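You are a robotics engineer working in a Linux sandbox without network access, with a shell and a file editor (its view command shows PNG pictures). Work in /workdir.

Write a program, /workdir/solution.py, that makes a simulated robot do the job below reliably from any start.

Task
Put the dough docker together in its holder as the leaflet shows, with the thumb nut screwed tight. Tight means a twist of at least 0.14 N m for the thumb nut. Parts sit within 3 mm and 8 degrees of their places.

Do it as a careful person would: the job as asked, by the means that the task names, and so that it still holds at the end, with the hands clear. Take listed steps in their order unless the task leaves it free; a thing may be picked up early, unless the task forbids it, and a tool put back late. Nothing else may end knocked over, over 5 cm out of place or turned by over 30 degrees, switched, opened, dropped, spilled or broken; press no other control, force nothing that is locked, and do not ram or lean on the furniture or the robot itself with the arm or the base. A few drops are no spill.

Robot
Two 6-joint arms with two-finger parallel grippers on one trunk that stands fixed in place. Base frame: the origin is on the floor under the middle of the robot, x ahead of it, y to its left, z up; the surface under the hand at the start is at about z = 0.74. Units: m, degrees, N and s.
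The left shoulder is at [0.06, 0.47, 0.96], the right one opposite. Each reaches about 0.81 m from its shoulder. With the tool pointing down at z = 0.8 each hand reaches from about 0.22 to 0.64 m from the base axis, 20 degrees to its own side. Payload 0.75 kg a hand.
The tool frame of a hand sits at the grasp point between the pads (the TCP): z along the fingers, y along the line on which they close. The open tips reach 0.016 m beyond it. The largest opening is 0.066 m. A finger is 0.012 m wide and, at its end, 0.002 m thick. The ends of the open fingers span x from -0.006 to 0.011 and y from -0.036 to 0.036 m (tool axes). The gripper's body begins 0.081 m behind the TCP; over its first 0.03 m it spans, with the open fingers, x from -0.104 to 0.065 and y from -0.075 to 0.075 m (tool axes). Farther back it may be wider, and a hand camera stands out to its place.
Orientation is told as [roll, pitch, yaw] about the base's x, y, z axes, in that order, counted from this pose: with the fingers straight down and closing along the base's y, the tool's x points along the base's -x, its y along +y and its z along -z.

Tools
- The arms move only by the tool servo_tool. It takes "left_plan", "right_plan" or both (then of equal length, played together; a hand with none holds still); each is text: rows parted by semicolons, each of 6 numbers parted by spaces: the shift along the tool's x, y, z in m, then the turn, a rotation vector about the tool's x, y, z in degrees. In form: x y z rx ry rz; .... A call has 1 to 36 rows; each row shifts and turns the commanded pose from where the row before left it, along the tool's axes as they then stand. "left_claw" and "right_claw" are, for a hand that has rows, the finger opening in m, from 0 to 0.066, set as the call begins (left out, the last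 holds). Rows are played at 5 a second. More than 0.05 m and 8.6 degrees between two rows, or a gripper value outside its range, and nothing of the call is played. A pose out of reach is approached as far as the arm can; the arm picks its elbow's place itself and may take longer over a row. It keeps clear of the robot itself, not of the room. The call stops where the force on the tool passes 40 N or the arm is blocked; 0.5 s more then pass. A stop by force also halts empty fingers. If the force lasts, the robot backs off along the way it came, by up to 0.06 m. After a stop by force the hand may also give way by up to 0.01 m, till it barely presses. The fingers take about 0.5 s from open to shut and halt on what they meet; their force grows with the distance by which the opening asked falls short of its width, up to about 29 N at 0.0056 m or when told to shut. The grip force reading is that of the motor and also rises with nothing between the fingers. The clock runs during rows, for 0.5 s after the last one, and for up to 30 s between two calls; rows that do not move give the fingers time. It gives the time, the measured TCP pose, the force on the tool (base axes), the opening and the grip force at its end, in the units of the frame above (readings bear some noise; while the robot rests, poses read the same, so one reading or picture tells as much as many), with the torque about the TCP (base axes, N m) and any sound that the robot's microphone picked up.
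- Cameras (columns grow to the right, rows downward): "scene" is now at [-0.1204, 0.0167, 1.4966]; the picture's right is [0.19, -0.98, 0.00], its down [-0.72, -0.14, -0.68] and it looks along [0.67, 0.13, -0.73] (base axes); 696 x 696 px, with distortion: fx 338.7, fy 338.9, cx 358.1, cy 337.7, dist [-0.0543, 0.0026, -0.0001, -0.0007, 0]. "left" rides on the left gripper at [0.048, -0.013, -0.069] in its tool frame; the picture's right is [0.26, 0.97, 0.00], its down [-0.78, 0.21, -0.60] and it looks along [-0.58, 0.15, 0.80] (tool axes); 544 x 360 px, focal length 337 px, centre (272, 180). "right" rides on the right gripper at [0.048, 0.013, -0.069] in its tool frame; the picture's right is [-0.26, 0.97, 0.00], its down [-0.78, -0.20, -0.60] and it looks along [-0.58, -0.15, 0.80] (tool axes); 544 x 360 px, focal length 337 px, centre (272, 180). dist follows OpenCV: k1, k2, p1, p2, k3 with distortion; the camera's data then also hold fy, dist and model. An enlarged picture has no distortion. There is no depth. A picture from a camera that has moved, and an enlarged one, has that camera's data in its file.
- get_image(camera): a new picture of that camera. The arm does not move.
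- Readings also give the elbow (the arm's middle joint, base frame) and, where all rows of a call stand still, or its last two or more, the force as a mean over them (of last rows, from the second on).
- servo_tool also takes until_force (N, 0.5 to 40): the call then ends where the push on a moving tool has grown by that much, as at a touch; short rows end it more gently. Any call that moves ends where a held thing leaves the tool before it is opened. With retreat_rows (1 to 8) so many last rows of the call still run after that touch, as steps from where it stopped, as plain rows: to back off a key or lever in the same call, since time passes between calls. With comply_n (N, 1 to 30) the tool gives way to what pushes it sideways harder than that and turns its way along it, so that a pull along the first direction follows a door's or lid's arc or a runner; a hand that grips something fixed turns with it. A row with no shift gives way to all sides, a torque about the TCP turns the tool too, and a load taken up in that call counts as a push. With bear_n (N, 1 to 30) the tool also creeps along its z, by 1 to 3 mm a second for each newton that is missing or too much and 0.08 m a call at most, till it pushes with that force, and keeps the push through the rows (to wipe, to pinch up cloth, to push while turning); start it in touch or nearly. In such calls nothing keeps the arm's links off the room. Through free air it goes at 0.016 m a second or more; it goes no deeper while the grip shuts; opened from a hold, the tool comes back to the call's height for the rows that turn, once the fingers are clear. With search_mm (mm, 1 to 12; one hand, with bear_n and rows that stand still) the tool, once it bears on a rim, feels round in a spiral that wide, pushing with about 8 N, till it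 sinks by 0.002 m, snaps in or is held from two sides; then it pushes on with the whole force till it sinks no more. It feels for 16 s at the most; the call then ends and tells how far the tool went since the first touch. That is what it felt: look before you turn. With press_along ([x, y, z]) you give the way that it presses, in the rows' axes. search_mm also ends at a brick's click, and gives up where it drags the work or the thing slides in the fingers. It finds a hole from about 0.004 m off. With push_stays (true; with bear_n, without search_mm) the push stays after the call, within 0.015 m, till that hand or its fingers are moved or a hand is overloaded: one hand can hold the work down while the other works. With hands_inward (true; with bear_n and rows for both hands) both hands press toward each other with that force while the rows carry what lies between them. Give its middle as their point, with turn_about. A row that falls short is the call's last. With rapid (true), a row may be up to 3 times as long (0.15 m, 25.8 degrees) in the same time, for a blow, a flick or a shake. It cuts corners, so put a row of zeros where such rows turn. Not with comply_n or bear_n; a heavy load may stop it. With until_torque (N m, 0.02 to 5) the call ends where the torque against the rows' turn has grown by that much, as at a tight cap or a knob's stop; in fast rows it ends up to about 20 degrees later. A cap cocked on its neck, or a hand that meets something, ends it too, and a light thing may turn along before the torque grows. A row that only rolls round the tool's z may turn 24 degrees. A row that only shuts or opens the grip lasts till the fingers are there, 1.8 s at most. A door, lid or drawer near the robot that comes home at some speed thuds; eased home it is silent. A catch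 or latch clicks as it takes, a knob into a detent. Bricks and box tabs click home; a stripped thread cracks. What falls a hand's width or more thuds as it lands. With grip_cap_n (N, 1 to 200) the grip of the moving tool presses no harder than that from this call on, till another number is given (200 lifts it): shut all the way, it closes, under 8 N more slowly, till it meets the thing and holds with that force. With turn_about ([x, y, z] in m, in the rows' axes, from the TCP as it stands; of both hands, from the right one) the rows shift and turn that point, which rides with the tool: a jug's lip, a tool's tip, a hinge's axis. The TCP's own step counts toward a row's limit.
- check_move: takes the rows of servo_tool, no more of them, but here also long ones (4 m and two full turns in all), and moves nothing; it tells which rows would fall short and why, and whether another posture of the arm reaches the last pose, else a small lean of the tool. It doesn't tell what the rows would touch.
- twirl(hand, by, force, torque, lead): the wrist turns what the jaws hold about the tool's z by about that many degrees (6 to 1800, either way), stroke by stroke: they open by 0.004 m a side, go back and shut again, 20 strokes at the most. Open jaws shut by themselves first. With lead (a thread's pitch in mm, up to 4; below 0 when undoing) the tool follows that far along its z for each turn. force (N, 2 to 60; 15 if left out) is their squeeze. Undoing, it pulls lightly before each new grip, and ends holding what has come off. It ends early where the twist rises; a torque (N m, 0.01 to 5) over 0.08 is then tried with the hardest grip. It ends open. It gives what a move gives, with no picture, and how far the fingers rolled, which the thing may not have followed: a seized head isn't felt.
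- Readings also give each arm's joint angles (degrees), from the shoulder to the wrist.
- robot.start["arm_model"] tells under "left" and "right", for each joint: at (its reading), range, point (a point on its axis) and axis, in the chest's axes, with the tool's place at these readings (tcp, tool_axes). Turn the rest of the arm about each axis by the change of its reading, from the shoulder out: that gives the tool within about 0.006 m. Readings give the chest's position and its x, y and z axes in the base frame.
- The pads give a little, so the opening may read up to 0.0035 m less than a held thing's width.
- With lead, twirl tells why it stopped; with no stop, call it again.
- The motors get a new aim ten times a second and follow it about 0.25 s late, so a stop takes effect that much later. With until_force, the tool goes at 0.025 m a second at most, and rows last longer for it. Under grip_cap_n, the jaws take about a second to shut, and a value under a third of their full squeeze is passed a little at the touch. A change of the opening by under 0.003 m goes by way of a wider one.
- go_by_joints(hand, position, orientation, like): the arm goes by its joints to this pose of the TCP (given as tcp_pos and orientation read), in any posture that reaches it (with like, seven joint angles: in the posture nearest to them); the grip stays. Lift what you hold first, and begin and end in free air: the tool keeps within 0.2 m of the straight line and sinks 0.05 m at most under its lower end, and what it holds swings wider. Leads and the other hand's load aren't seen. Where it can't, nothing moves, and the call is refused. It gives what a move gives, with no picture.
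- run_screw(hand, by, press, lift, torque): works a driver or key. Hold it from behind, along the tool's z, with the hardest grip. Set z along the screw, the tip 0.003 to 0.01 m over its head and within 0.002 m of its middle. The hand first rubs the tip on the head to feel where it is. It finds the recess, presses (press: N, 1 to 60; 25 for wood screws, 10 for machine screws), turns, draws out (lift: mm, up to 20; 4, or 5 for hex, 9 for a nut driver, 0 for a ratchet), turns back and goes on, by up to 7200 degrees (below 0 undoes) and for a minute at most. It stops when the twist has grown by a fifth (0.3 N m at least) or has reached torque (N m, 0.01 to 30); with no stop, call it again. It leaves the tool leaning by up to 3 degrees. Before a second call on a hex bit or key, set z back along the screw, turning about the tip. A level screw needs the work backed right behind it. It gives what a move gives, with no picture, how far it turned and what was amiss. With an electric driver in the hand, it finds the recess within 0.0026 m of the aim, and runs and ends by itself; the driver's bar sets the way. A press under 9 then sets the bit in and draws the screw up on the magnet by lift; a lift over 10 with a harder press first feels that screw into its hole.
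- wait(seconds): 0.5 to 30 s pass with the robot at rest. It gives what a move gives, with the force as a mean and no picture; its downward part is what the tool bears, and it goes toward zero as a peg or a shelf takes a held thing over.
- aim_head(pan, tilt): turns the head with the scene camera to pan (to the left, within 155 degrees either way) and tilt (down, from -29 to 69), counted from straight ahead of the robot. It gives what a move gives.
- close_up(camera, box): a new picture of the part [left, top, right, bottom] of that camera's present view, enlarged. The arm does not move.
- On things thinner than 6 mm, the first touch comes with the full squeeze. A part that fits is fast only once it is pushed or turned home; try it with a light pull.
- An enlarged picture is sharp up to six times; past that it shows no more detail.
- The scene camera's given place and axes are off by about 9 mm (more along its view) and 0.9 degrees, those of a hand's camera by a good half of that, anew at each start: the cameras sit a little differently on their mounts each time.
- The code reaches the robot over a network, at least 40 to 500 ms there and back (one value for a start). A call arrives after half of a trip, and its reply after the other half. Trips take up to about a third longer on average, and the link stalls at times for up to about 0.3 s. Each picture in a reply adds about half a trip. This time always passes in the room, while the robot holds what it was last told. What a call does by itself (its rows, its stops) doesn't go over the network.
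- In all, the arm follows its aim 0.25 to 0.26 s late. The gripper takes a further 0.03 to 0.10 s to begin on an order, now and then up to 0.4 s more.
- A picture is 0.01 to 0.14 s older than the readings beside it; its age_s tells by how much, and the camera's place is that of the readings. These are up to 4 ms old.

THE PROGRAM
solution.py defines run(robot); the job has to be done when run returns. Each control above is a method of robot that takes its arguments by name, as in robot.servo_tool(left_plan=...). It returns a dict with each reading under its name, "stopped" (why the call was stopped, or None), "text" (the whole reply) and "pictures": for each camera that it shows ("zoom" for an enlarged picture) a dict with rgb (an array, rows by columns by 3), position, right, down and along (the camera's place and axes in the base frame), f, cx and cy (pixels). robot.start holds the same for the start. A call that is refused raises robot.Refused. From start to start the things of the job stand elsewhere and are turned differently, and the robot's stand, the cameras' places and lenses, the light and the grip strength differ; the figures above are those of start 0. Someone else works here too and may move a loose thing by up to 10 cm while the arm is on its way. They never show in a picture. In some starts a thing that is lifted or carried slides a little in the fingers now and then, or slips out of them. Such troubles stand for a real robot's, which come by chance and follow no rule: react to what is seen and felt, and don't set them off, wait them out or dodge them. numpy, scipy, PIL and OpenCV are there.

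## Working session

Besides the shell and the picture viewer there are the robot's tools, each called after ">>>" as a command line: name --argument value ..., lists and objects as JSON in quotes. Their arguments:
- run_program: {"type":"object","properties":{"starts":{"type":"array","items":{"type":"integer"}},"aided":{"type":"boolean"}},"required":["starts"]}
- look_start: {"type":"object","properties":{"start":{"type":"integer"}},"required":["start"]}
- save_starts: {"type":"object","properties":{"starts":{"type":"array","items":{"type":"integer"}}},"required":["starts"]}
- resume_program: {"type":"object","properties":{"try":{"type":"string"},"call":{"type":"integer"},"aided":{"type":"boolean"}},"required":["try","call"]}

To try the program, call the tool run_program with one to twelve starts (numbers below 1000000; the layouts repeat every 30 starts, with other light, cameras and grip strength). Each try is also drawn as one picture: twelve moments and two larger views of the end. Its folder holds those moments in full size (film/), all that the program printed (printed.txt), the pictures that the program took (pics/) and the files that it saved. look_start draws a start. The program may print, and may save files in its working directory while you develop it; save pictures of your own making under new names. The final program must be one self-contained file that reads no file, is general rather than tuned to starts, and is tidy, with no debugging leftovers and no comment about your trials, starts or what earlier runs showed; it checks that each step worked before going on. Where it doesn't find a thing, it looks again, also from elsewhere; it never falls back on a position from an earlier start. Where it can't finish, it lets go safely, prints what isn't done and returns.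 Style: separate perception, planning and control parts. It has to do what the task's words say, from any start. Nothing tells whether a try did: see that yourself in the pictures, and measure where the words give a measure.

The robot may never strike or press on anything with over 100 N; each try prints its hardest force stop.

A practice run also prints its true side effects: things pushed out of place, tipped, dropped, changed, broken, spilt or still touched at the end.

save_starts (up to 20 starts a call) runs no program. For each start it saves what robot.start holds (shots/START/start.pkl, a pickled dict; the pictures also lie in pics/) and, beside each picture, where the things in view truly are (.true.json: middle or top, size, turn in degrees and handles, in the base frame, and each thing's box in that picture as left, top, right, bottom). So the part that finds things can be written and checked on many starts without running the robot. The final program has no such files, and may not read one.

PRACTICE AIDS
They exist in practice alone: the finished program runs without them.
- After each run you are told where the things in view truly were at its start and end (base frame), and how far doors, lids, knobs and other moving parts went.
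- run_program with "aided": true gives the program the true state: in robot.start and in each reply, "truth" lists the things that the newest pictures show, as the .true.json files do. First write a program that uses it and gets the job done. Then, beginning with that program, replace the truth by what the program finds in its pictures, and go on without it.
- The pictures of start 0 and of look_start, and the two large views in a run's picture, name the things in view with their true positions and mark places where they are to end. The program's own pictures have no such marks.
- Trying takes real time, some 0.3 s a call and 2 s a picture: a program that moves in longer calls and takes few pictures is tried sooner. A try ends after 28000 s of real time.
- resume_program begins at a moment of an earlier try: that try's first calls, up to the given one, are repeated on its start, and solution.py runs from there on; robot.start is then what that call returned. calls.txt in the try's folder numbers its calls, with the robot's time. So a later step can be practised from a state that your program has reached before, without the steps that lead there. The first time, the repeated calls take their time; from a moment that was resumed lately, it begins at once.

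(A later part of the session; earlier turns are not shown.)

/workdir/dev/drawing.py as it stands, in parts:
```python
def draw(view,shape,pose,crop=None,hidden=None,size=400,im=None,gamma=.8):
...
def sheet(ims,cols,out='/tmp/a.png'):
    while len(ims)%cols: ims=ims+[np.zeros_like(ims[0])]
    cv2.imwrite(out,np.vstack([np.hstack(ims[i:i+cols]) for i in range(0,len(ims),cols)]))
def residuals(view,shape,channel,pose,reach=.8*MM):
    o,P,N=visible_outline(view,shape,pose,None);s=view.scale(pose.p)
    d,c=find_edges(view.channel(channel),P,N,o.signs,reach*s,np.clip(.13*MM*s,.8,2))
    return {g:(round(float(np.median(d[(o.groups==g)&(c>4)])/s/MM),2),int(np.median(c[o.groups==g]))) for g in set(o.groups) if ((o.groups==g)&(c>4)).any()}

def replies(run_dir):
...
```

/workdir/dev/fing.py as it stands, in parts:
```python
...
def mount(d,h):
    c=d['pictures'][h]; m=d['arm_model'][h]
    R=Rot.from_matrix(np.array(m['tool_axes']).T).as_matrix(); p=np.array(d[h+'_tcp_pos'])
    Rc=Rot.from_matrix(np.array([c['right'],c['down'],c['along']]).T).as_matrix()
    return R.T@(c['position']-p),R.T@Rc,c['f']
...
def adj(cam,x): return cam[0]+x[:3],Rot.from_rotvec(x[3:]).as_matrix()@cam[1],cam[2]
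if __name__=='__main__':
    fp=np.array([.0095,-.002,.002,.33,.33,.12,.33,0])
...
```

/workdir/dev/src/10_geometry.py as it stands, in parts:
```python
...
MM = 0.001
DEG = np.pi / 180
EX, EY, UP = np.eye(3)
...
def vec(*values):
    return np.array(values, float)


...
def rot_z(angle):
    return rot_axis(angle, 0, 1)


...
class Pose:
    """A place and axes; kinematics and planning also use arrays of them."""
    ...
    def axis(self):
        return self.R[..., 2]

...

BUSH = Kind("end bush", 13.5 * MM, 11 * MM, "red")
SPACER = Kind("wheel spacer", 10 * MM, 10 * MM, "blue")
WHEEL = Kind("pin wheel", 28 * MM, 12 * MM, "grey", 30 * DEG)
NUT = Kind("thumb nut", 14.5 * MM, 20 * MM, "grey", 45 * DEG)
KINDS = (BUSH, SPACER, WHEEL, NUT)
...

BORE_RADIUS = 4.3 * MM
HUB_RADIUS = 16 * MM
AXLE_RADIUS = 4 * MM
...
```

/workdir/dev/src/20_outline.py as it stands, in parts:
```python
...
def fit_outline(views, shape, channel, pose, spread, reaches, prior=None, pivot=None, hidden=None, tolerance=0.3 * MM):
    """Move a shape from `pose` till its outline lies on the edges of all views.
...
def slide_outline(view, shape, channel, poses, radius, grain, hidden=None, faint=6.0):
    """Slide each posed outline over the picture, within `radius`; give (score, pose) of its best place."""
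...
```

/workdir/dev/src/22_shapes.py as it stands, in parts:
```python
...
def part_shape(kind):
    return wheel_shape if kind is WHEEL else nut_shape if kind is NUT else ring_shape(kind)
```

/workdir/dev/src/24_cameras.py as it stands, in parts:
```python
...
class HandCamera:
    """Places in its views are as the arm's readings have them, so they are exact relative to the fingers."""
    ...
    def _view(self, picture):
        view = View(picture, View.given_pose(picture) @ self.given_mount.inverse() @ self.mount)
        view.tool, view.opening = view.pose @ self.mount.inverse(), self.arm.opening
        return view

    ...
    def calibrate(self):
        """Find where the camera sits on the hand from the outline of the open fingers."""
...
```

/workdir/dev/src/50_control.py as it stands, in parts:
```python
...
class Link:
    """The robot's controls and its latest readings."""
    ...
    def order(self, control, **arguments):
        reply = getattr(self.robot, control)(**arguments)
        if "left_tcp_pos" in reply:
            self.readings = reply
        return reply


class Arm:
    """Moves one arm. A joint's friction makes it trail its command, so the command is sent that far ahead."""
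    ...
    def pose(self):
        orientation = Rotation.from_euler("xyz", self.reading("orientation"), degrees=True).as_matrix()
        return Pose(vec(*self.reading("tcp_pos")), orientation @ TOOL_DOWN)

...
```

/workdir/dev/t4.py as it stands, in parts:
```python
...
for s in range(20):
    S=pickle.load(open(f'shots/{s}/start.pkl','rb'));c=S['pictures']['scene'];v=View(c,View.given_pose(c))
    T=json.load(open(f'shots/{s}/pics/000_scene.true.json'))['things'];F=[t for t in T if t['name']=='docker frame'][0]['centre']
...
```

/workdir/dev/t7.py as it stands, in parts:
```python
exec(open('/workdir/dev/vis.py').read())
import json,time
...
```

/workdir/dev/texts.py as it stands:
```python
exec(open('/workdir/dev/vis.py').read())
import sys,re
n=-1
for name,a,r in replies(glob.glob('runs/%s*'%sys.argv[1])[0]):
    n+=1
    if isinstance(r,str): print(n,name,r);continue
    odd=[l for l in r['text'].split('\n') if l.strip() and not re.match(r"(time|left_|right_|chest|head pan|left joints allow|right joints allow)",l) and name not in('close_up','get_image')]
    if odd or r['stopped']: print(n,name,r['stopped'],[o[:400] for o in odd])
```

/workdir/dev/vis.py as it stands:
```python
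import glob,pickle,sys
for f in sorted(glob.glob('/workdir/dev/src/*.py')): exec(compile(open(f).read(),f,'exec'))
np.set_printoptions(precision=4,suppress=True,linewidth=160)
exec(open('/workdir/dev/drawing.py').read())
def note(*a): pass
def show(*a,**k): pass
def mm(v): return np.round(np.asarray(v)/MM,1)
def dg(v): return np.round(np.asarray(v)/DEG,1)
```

>>> run_program --starts '[14]' --aided true

```text
start 14: the program crashed; ended at 163 s after 88 calls; force stops 1, the hardest at 42 N; side effects: dd frame is still touched; picture: runs/012_start14/film.png
truly, at the start (base frame, m): end bush middle [0.331, -0.094, 0.745], turned 27.0 degrees; pin wheel middle [0.462, 0.422, 0.746], turned -139.0 degrees; wheel spacer middle [0.408, 0.049, 0.745], turned 41.0 degrees; pin wheel middle [0.584, 0.146, 0.746], turned -133.0 degrees; wheel spacer middle [0.352, 0.064, 0.745], turned -56.0 degrees; pin wheel middle [0.628, 0.257, 0.746], turned -94.0 degrees; wheel spacer middle [0.463, -0.004, 0.745], turned -129.0 degrees; pin wheel middle [0.504, 0.519, 0.746], turned 96.0 degrees; wheel spacer middle [0.617, -0.021, 0.745], turned -5.0 degrees; pin wheel middle [0.607, 0.405, 0.746], turned 62.0 degrees; wheel spacer middle [0.417, 0.127, 0.745], turned 170.0 degrees; pin wheel middle [0.4, 0.302, 0.746], turned -87.0 degrees; end bush middle [0.549, 0.03, 0.745], turned 164.0 degrees; thumb nut middle [0.293, 0.032, 0.75], turned 177.0 degrees; docker frame middle [0.5, 0.174, 0.842], turned -90.0 degrees; flower batter mould middle [0.475, -0.19, 0.759], turned -110.0 degrees
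truly, at the end (base frame, m): end bush middle [0.331, -0.094, 0.745], turned 27.0 degrees; pin wheel middle [0.462, 0.422, 0.746], turned -139.0 degrees; wheel spacer middle [0.408, 0.049, 0.745], turned 41.0 degrees; pin wheel middle [0.584, 0.146, 0.746], turned -133.0 degrees; wheel spacer middle [0.352, 0.064, 0.745], turned -56.0 degrees; pin wheel middle [0.621, 0.25, 0.746], turned -61.0 degrees; wheel spacer middle [0.463, -0.004, 0.745], turned -129.0 degrees; pin wheel middle [0.504, 0.519, 0.746], turned 96.0 degrees; wheel spacer middle [0.617, -0.021, 0.745], turned -5.0 degrees; pin wheel middle [0.607, 0.405, 0.746], turned 62.0 degrees; wheel spacer middle [0.417, 0.127, 0.745], turned 170.0 degrees; pin wheel middle [0.4, 0.302, 0.746], turned -87.0 degrees; end bush middle [0.549, 0.03, 0.745], turned 164.0 degrees; thumb nut middle [0.693, 0.171, 0.75], turned 75.0 degrees; docker frame middle [0.499, 0.174, 0.843], turned -89.0 degrees; dough docker leaflet middle [0.81, 0.319, 0.873], turned -91.0 degrees
truly, parts that move: pizza box right front ear turns from 90 (shut) to 0 (open) degrees: 0 at the start, 0 to 0 on the way, 0 at the end
Traceback (most recent call last):
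  File "solution.py", line 1108, in run
    _run(Recorder(robot))
    ~~~~^^^^^^^^^^^^^^^^^
  File "solution.py", line 1073, in run
    L.grip(.043, rest=3); centre = nut.p
    ~~~~~~^^^^^^^^^^^^^^
  File "solution.py", line 963, in grip
    self.play([], opening=opening, rest=rest, **({} if force is None else {"grip_cap_n": force}))
    ~~~~~~~~~^^^^^^^^^^^^^^^^^^^^^^^^^^^^^^^^^^^^^^^^^^^^^^^^^^^^^^^^^^^^^^^^^^^^^^^^^^^^^^^^^^^^
  File "solution.py", line 919, in play
    raise Trouble(f"the {self.hand} arm fell short: {reply['stopped'] or 'out of reach'}")
<run_path>.Trouble: the left arm fell short: stopped in row 1 (left hand): the force on the tool passed its limit at 42 N (the readings are from after the stop); the commanded pose is now the measured one
```

```bash
cd /workdir; cat runs/012_start14/trace.txt | cut -c1-220 | sed -n '3,62p'; python3 dev/texts.py 012; MAX=18 python3 dev/replay.py 012 0 52 --quiet
```

```text
[   6   12.3] Grasp(hand='left', heading=np.float64(6.230825429619756), tilt=np.float64(0.2617993877991494), back=array([0.  , 0.  , 0.04]), cost=np.float64(0.011275793947331792))
[   6   12.3] route 3
[   7   18.2] hover [298.8  31.2 822.4] cmd-meas [ 0.4 -3.9  5.2] F [-2.3, 3.8, 0.4] T [-0.05, -0.05, -0.04] w 42.0 0.0 q [-56.7  55.4  57.8 -12.2  75.9 -49.8]
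[   8   18.2] far thumb nut 0.97 p [292.6  25.4 745. ] axis [-1.3  0.7] in tool [-13.5  -5.9  76.6] [15.7  0.6] yaw -3.7 {'rim': 1.0}
[  11   22.4]  [298.5  25.4 779.2] cmd-meas [ 3.4 -3.   5.8] F [-3.1, 3.7, 1.1] T [-0.07, -0.07, 0.04] w 42.0 0.1 q [-57.1  60.8  56.4 -12.4  72.4 -48.6]
[  12   22.4] near thumb nut 0.99 p [292.4  26.4 744.2] axis [-1.9  0.8] in tool [-2.4  0.5 35.5] [16.5  0.9] yaw -3.8 {'rim': 0.97}
[  15   26.3] at [298.1  25.9 755.1] cmd-meas [-3.1 -1.2 -0.9] F [1.2, 1.3, 14.3] T [-0.23, 0.09, -0.03] w 41.6 0.0 q [-57.   62.9  57.3 -13.   69.  -47.6]
[  15   26.3] err [ 1.2 -0.2  1.1]
[  16   26.3] at thumb nut 0.99 p [292.3  27.2 743.7] axis [-1.4  0.5] in tool [ 3.1  0.7 12.6] [16.1  0.1] yaw -3.7 {'foot': 1.0, 'rim': 0.93}
[  17   29.0] shut [297.   22.2 755.2] cmd-meas [-2.   2.5 -1. ] F [4.2, -3.7, 8.9] T [-0.06, -0.01, -0.03] w 28.2 12.9 q [-57.4  62.9  57.3 -13.   68.3 -48.3]
[  18   29.0] shut thumb nut 0.66 p [291.6  22.2 743.9] axis [-1.9  1. ] in tool [ 2.8  0.  12.3] [16.   0.2] yaw -2.9 {'foot': 1.0, 'rim': 0.83}
[  18   29.0]    truth thumb nut [0.293, 0.027, 0.75] 178.0 0
[  20   32.2] lifted [298.1  25.5 819.4] cmd-meas [ 2.2 -7.  25.6] F [1.4, -2.9, -1.4] T [-0.05, 0.04, 0.0] w 28.2 12.8 q [-57.1  56.7  55.9 -12.2  76.6 -49.5]
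[  21   32.2] lifted thumb nut 0.98 p [292.7  25.9 807.9] axis [-1.5  0.2] in tool [ 2.7  0.  12.4] [16.1  0.1] yaw -3.5 {'foot': 1.0, 'rim': 0.87}
[  21   32.2]    truth thumb nut [0.294, 0.031, 0.814] 177.0 1
[  21   32.2] [  0.   5.  10.  15.  20.  25.  30.  35.  40.  45.  50.  55.  60.  65.  70.  75.  80.  85.  90.  95. 100. 105. 110. 115. 120. 125. 130. 135. 140. 170. 175. 180. 185. 190. 195. 200. 205. 210. 215.
 220. 225. 230. 235. 240. 245. 250. 255. 260. 265. 270. 275. 280. 285. 290. 295. 300. 305. 310. 315. 320. 325. 330. 335. 340. 345. 350. 355.] [ -22.4  -27.   -31.5  -36.   -40.4  -44.9  -49.3  -53.7  -58.1  -62.5  -67.  
 -160.3  161.7  155.5  149.4  143.4  137.6  131.9  126.3  120.8  115.5  110.3  105.3  100.3   95.5   90.8   86.1   81.5   76.9   72.5   68.    63.6   59.1   54.7   50.3   45.9   41.5   37.    32.5
   28.    23.5   18.9   14.4    9.8    5.2    0.5   -4.1   -8.7  -13.3  -17.9]
[  21   32.2] heading 40.0
[  21   32.2] route 3
[  24   37.0] tip 0.7 [509.1 272.8 933.5] [-4.3 -1.1] {'face': 0.38, 'flanks': 0.57, 'cone': 0.31}
[  25   37.0] held thumb nut 0.96 p [520.  287.9 965.3] axis [ 0.8 -0.5] in tool [ 2.8  0.1 12.4] [15.8 -0.6] yaw -4.9 {'foot': 1.0, 'rim': 0.84}
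[  31   44.6] err [-0.3  1.4  1.6]
[  32   45.7] down 2 [513.3 278.5 951.4] cmd-meas [ 0.5 -2.7 22. ] F [2.5, -0.2, -0.8] T [-0.05, -0.07, 0.03] w 28.2 12.6 q [-17.4  45.5  50.4 -13.7  92.  -57.2]
[  32   45.7] err [-0.5  1.8 -3.2]
[  33   45.7] down thumb nut 0.96 p [508.3 275.  940.5] axis [-0.1  0.3] in tool [ 2.9  0.1 12.3] [15.3 -0.4] yaw -4.4 {'foot': 0.8, 'rim': 0.85}
[  33   45.7]    truth thumb nut [0.509, 0.276, 0.945] -138.0 1
[  34   47.0] down 5 [512.5 276.6 949.6] cmd-meas [ 1.9 -2.4  4.3] F [-1.6, 1.3, 1.2] T [0.0, 0.05, -0.03] w 28.2 13.1 q [-17.6  45.7  50.3 -13.7  92.1 -56.7]
[  34   47.0] err [-1.3 -0.1 -5. ]
[  35   47.0] down thumb nut 0.94 p [507.3 273.2 938.4] axis [-0.5  0.1] in tool [ 2.8  0.1 12.3] [15.8 -0.3] yaw -5.0 {'foot': 1.0, 'rim': 0.86}
[  35   47.0]    truth thumb nut [0.508, 0.274, 0.944] -139.0 1
[  36   48.4] down 8 [515.2 276.7 948.5] cmd-meas [ 3.6 -0.8  1.3] F [-3.1, 1.4, 5.8] T [0.03, 0.17, -0.04] w 28.2 12.7 q [-17.4  46.   50.1 -14.1  91.7 -56.8]
[  36   48.4] err [ 1.4 -0.  -6.1]
[  37   48.4] down thumb nut 0.95 p [510.  273.4 937.4] axis [-0.3  0.5] in tool [ 2.9  0.1 12.3] [15.5 -0.6] yaw -4.6 {'foot': 1.0, 'rim': 0.85}
[  37   48.4]    truth thumb nut [0.511, 0.274, 0.943] -139.0 1
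[  38   53.7] turned [512.3 265.4 947.8] cmd-meas [-0.1  0.2 19.5] F [5.3, -3.7, 2.8] T [-0.03, 0.12, 0.02] w 28.2 12.4 q [-28.9  49.5  44.1  11.6  97.2  51.7]
[  38   53.7]    by [  -0.1   -0.2 -120.2] lag [-0.1 -2.6  0.7  0.3 -0.6  0. ] None
[  39   53.7] turned thumb nut 0.91 p [511.4 269.3 936.8] axis [0.5 0.6] in tool [ 2.7  0.1 12.3] [16.  -0.6] yaw 10.4 {'rim': 0.9}
[  39   53.7]    truth thumb nut [0.512, 0.275, 0.942] 102.0 3
[  42   60.5] back thumb nut 0.03 p [513.5 269.5 934.1] axis [0.1 0.8] in tool [-1.4 -1.3  8. ] [15.  -0.6] yaw 9.9 {'foot': 0.28, 'rim': 0.06}
[  42   60.5]    truth thumb nut [0.693, 0.171, 0.75] 75.0 180
[  45   66.2] regrip [516.8 272.7 944.9] cmd-meas [ 1.5 -1.5 24.4] F [-1.0, 0.2, -1.7] T [-0.02, -0.07, -0.01] w 0.0 25.2 q [-18.4  47.4  48.1 -12.3  92.7 -57.9]
[  46   71.3] turned [514.1 264.7 940.5] cmd-meas [ 0.8 -0.9 23.3] F [7.2, -4.1, 0.3] T [0.01, 0.12, 0.06] w 0.0 26.0 q [-28.9  48.7  46.6  11.5  93.9  51.2]
[  46   71.3]    by [  -0.4    0.2 -119.9] lag [-0.1 -2.8  0.2  0.2 -0.4  0.2] None
[  47   71.3] turned thumb nut 0.31 p [510.8 269.4 926.3] axis [0.5 0.6] in tool [ 3.6 -2.6 15.1] [15.1  0.5] yaw -17.4 {'rim': 0.35}
[  47   71.3]    truth thumb nut [0.693, 0.171, 0.75] 75.0 180
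[  50   78.1] back thumb nut 0.15 p [512.8 270.1 928.4] axis [-1.3  2.2] in tool [  0.3 -11.7   9.1] [13.5  4.4] yaw -21.7 {'foot': 0.22, 'rim': 0.0}
[  50   78.1]    truth thumb nut [0.693, 0.171, 0.75] 75.0 180
[  53   83.8] regrip [516.9 272.4 936.1] cmd-meas [ 2.2 -0.5  7. ] F [-3.4, 1.4, -0.4] T [-0.02, -0.06, 0.03] w 0.0 0.0 q [-18.1  47.6  49.5 -13.1  91.1 -57.2]
[  54   88.9] turned [512.5 264.7 932. ] cmd-meas [ 1.  -0.7 23.1] F [5.8, -3.4, 0.0] T [0.02, 0.08, 0.02] w 0.0 0.1 q [-29.2  49.2  47.5  12.2  93.3  50.6]
[  54   88.9]    by [   0.1    0.3 -120. ] lag [-0.  -2.8  0.2 -0.  -0.4  0.3] None
[  55   88.9] turned thumb nut 0.3 p [510.8 271.5 925.4] axis [ 2.8 -0. ] in tool [ 7.  -0.7  8.5] [15.   2.6] yaw -1.8 {'rim': 0.21}
[  55   88.9]    truth thumb nut [0.693, 0.171, 0.75] 75.0 180
[  58   95.7] back thumb nut 0.21 p [512.1 274.8 925.1] axis [1.2 0.1] in tool [  1.7 -11.4   5.4] [13.5  1.9] yaw -3.0 {'foot': 0.41, 'rim': 0.0}
[  58   95.7]    truth thumb nut [0.693, 0.171, 0.75] 75.0 180
[  61  101.6] regrip [517.  276.1 933. ] cmd-meas [ 0.6 -1.5  7.5] F [-3.2, 1.3, -1.5] T [-0.06, -0.11, 0.0] w 0.0 0.0 q [-17.9  47.4  50.5 -12.8  90.4 -56.8]
[  62  106.7] turned [510.7 269.6 928.1] cmd-meas [ 0.9 -1.5 23.6] F [6.1, -3.6, 0.5] T [0.03, 0.11, 0.03] w 0.0 0.1 q [-28.6  48.   50.3  11.6  91.2  50.9]
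[  62  106.7]    by [  -0.3   -0.1 -120. ] lag [-0.3 -2.6 -0.1  0.5  0.1  0.1] None
[  63  106.7] turned thumb nut 0.29 p [513.9 276.5 917.5] axis [-0.  -1.5] in tool [ 4.9  3.9 11.9] [13.5 -0.4] yaw 8.2 {'foot': 0.67, 'rim': 0.15}
40 servo_tool None ['heard: thud']
88 servo_tool stopped in row 1 (left hand): the force on the tool passed its limit at 42 N (the readings are from after the stop); the commanded pose is now the measured one ['stops so far: 1, the hardest at 42 N', 'stopped in row 1 (left hand): the force on the tool passed its limit at 42 N (the readings are from after the stop); the commanded pose is now the measured one']
```

View /tmp/a.png

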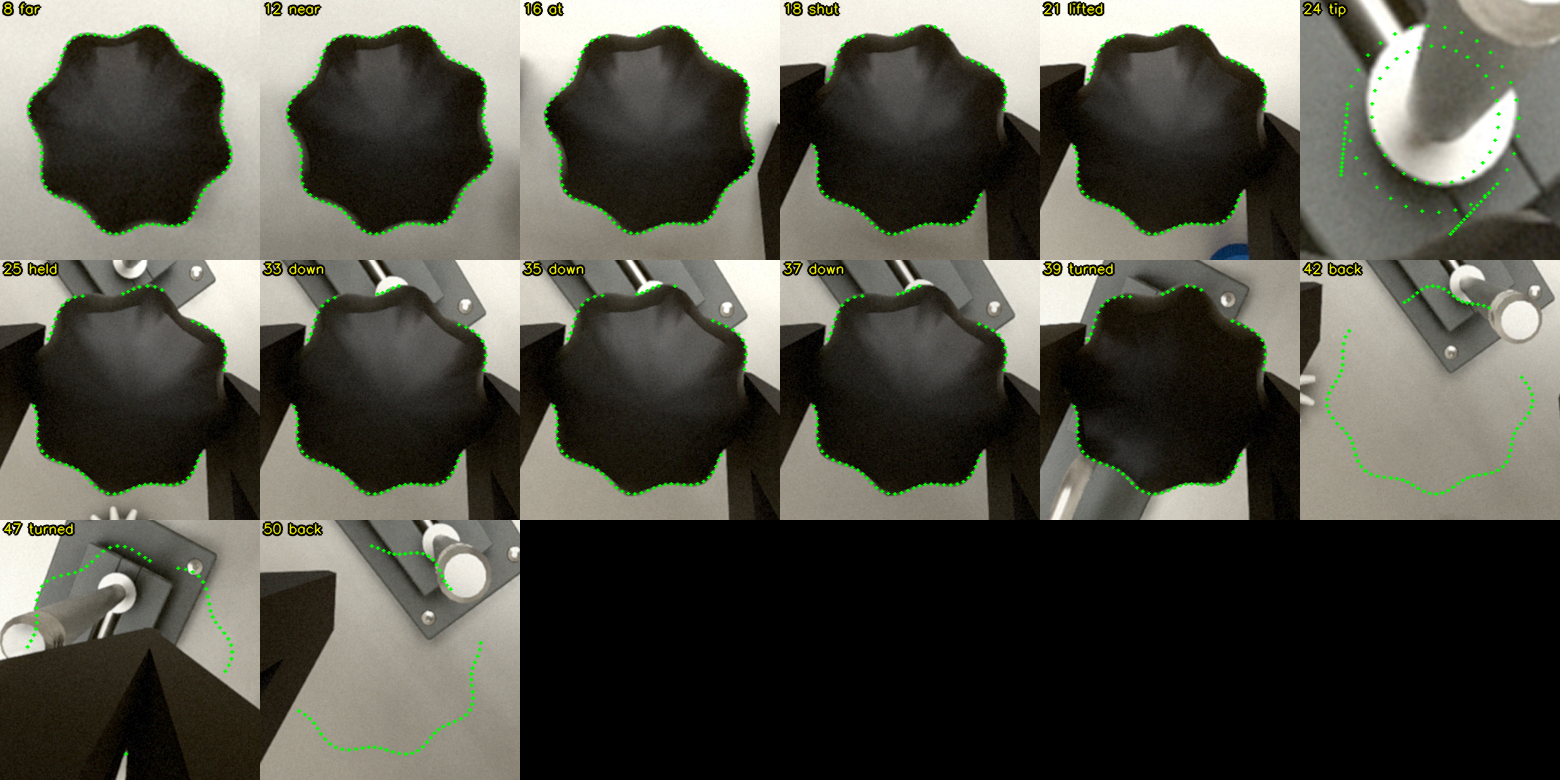

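```bash
cd /workdir && head -2 runs/012_start14/trace.txt
sed -i 's/"end bush", 13.5/"end bush", 14/; s/"wheel spacer", 10 \*/"wheel spacer", 10.5 */; s/"thumb nut", 14.5/"thumb nut", 15/; s/^BORE_RADIUS = 4.3/BORE_RADIUS = 4.5/; s/^HUB_RADIUS = 16/HUB_RADIUS = 17/' dev/src/10_geometry.py
cat > dev/t8.py <<'E'
exec(open('/workdir/dev/vis.py').read())
def load(run):
    R=list(replies(glob.glob('runs/%s*'%run)[0]))
    class Rb: start=R[0][2]
    return R,Link(Rb())
def viewof(R,l,cam,n):
    l.readings=[r for _,_,r in R[:n+1] if not isinstance(r,str) and 'left_tcp_pos' in r][-1]
    return cam._view(list(R[n][2]['pictures'].values())[0])
if __name__=='__main__':
    R,l=load('011');cam=HandCamera(l,Arm(l,'left'));cam.whole=lambda:viewof(R,l,cam,2);print(cam.calibrate(),mm(cam.mount.p-cam.given_mount.p));ims=[]
    for k,p,yaw,ns in[(SPACER,(326.8,273,749),0,(8,12,16)),(WHEEL,(368.3,412,748),-4,(39,43,47)),(WHEEL,(509,423,748),7,(73,77,81))]:
        for n in ns:
            v=viewof(R,l,cam,n);sh=part_shape(k)
            s=slide_outline(v,sh,k.channel,[Pose(vec(*p)*MM+d*UP,rot_z((yaw+a)*DEG)) for d in(-.003,0,.003) for a in(-3,0,3)],.008,.3*MM,behind_fingers)[0]
            f=fit_outline([v],sh,k.channel,s[1],[.005]*3+[.07,.07,.2],vec(2,1.2,.7,.5,.5)*MM,hidden=behind_fingers,tolerance=.2*MM)
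            print(n,mm(f.pose.p),dg(f.pose.axis[:2]),round(f.support,2),residuals(v,sh,k.channel,f.pose));ims.append(draw(v,sh,f.pose,size=500))
    sheet([ims[i] for i in(1,4,7)],3)
E
python3 dev/t8.py
```

```text
[   2    0.9] left True [-10.5  10.9  10. ]
[   4    2.3] right True [-3.2  0.8  2.3]
True [ 0.9 -0.4 -6.5]
8 [326.6 274.  746.6] [ 0.3 -1.4] 0.97 {'exit': (0.01, 12), 'bore': (0.07, 49), 'rim': (-0.01, 59)}
12 [327.3 273.8 746.3] [ 0.7 -1.2] 0.96 {'exit': (0.05, 10), 'bore': (0.07, 56), 'rim': (0.01, 69)}
16 [327.3 273.5 746.5] [ 0.3 -1. ] 0.97 {'exit': (0.03, 6), 'bore': (0.08, 55), 'rim': (-0.0, 61)}
39 [369.1 411.  744.6] [-1.1  3.1] 0.71 {'exit': (0.64, 56), 'bore': (0.05, 72), 'rim': (0.0, 48), 'pins': (-0.02, 28)}
43 [368.7 411.1 745.2] [ 0.2 -0.1] 0.64 {'exit': (0.02, 19), 'bore': (0.05, 49), 'rim': (-0.01, 33), 'pins': (0.12, 22)}
47 [369.1 411.1 744.7] [-0.1 -0. ] 0.74 {'exit': (0.03, 24), 'bore': (0.1, 33), 'rim': (-0.01, 32), 'pins': (0.02, 18)}
73 [508.5 424.7 747.1] [ 0.3 -0.3] 0.74 {'exit': (0.12, 20), 'bore': (-0.01, 86), 'rim': (-0.04, 51), 'pins': (0.07, 44)}
77 [509.5 425.1 746.7] [1.3 0.4] 0.72 {'exit': (0.3, 25), 'bore': (0.01, 68), 'rim': (0.0, 50), 'pins': (-0.07, 33)}
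81 [509.6 424.9 746.8] [1.6 0.1] 0.74 {'exit': (0.31, 30), 'bore': (0.03, 69), 'rim': (0.01, 48), 'pins': (-0.08, 29)}
```

View /tmp/a.png

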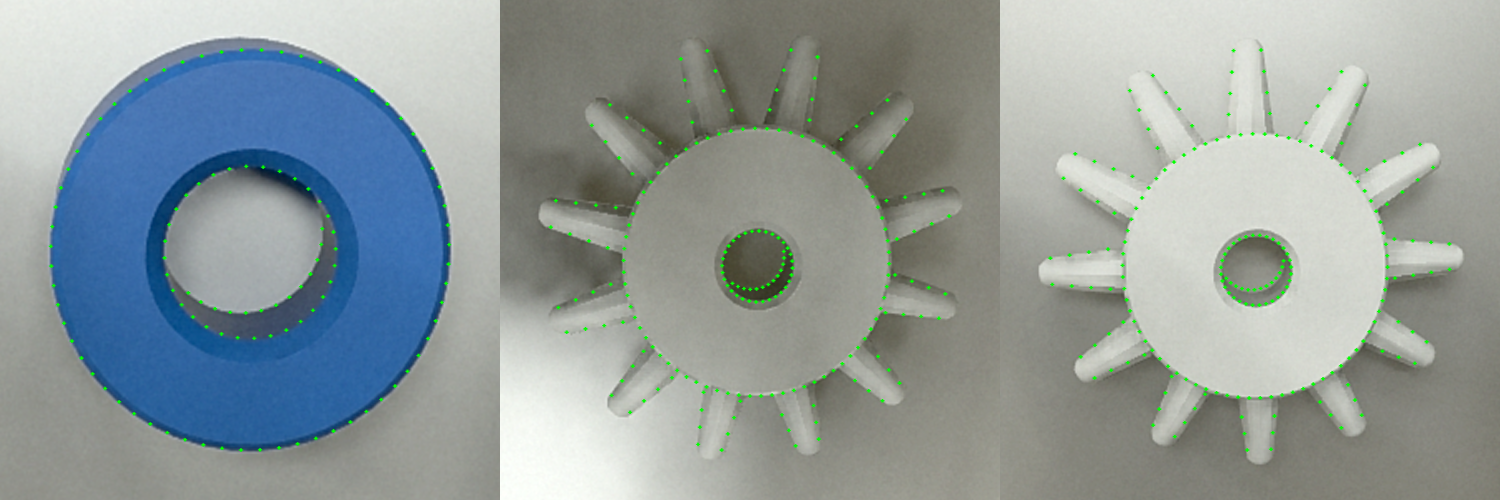

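```bash
cd /workdir && ls -la . dev dev/src runs && wc -l dev/src/*.py dev/*.py && cat dev/build.sh
```

```text
.:
total 92
drwxr-xr-x  8 agent agent  4096 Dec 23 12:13 .
drwxr-xr-x 22 root  root   4096 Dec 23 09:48 ..
drwxr-xr-x  2 agent agent  4096 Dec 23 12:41 __pycache__
drwxr-xr-x  3 agent agent  4096 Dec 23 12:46 dev
drwxr-xr-x  2 agent agent  4096 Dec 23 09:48 pics
drwxr-xr-x 15 agent agent  4096 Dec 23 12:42 runs
drwxr-xr-x 22 agent agent  4096 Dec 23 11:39 shots
-rw-r--r--  1 agent agent 53875 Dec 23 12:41 solution.py
drwxr-xr-x  3 agent agent  4096 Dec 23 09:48 start0

dev:
total 152
drwxr-xr-x 3 agent agent 4096 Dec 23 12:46 .
drwxr-xr-x 8 agent agent 4096 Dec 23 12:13 ..
-rw-r--r-- 1 agent agent  723 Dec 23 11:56 an5.py
-rw-r--r-- 1 agent agent 2711 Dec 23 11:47 ba.py
-rwxr-xr-x 1 agent agent  163 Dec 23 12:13 build.sh
-rw-r--r-- 1 agent agent 1090 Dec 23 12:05 dims.py
-rw-r--r-- 1 agent agent 1610 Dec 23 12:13 drawing.py
-rw-r--r-- 1 agent agent 1560 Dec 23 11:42 e1.py
-rw-r--r-- 1 agent agent 1249 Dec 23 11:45 e2.py
-rw-r--r-- 1 agent agent  636 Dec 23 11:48 e3.py
-rw-r--r-- 1 agent agent 1197 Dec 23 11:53 e4.py
-rw-r--r-- 1 agent agent  872 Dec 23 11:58 e5.py
-rw-r--r-- 1 agent agent 2169 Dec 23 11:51 fing.pkl
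-rw-r--r-- 1 agent agent 2447 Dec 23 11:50 fing.py
-rw-r--r-- 1 agent agent 2579 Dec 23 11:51 fing2.py
-rw-r--r-- 1 agent agent 1309 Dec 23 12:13 harness.py
-rw-r--r-- 1 agent agent 3858 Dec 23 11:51 lib.py
-rw-r--r-- 1 agent agent 3317 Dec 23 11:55 meas.py
-rw-r--r-- 1 agent agent  651 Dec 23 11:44 mont.py
-rw-r--r-- 1 agent agent  806 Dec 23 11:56 plot.py
-rw-r--r-- 1 agent agent 1846 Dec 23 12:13 replay.py
-rw-r--r-- 1 agent agent  196 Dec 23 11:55 scenecal0.pkl
drwxr-xr-x 2 agent agent 4096 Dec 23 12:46 src
-rw-r--r-- 1 agent agent 1784 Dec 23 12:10 t1.py
-rw-r--r-- 1 agent agent  581 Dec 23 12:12 t2.py
-rw-r--r-- 1 agent agent  836 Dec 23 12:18 t3.py
-rw-r--r-- 1 agent agent  751 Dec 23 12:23 t4.py
-rw-r--r-- 1 agent agent  835 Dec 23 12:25 t5.py
-rw-r--r-- 1 agent agent 1456 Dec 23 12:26 t6.py
-rw-r--r-- 1 agent agent 2055 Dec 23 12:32 t7.py
-rw-r--r-- 1 agent agent 1185 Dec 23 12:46 t8.py
-rw-r--r-- 1 agent agent  452 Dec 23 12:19 texts.py
-rw-r--r-- 1 agent agent  358 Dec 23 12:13 vis.py
-rw-r--r-- 1 agent agent  369 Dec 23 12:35 x1.py
-rw-r--r-- 1 agent agent 1028 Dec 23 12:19 x2.py
-rw-r--r-- 1 agent agent 2060 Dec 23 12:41 x3.py
-rw-r--r-- 1 agent agent 6507 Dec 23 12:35 xcommon.py

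dev/src:
total 60
drwxr-xr-x 2 agent agent  4096 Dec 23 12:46 .
drwxr-xr-x 3 agent agent  4096 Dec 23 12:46 ..
-rw-r--r-- 1 agent agent  7964 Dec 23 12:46 10_geometry.py
-rw-r--r-- 1 agent agent 11015 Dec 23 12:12 20_outline.py
-rw-r--r-- 1 agent agent  5208 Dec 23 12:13 22_shapes.py
-rw-r--r-- 1 agent agent  2892 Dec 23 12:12 24_cameras.py
-rw-r--r-- 1 agent agent 10171 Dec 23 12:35 40_planning.py
-rw-r--r-- 1 agent agent  6747 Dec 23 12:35 50_control.py

runs:
total 60
drwxr-xr-x 15 agent agent 4096 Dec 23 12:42 .
drwxr-xr-x  8 agent agent 4096 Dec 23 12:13 ..
drwxr-xr-x  4 agent agent 4096 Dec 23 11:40 002_start0
drwxr-xr-x  4 agent agent 4096 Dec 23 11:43 003_start0
drwxr-xr-x  4 agent agent 4096 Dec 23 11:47 004_start0
drwxr-xr-x  4 agent agent 4096 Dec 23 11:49 005_start0
drwxr-xr-x  4 agent agent 4096 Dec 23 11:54 006_start0
drwxr-xr-x  4 agent agent 4096 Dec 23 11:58 007_start1
drwxr-xr-x  4 agent agent 4096 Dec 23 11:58 007_start3
drwxr-xr-x  4 agent agent 4096 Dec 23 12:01 008_start1
drwxr-xr-x  4 agent agent 4096 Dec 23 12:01 008_start3
drwxr-xr-x  4 agent agent 4096 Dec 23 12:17 009_start0
drwxr-xr-x  4 agent agent 4096 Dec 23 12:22 010_start0
drwxr-xr-x  4 agent agent 4096 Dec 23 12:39 011_start0
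drwxr-xr-x  4 agent agent 4096 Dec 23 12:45 012_start14
  235 dev/src/10_geometry.py
  229 dev/src/20_outline.py
  106 dev/src/22_shapes.py
   63 dev/src/24_cameras.py
  198 dev/src/40_planning.py
  138 dev/src/50_control.py
   11 dev/an5.py
   53 dev/ba.py
   15 dev/dims.py
   29 dev/drawing.py
   34 dev/e1.py
   22 dev/e2.py
   15 dev/e3.py
   19 dev/e4.py
   14 dev/e5.py
   53 dev/fing.py
   48 dev/fing2.py
   32 dev/harness.py
   69 dev/lib.py
   51 dev/meas.py
   14 dev/mont.py
   11 dev/plot.py
   38 dev/replay.py
   24 dev/t1.py
   12 dev/t2.py
   17 dev/t3.py
   12 dev/t4.py
   11 dev/t5.py
   21 dev/t6.py
   27 dev/t7.py
   17 dev/t8.py
    8 dev/texts.py
    8 dev/vis.py
    6 dev/x1.py
   15 dev/x2.py
   25 dev/x3.py
   82 dev/xcommon.py
 1782 total
#!/bin/bash
# build.sh [experiment.py] : dev build into solution.py
cd /workdir
cat dev/src/*.py $1 dev/harness.py > solution.py
python3 -m py_compile solution.py
```

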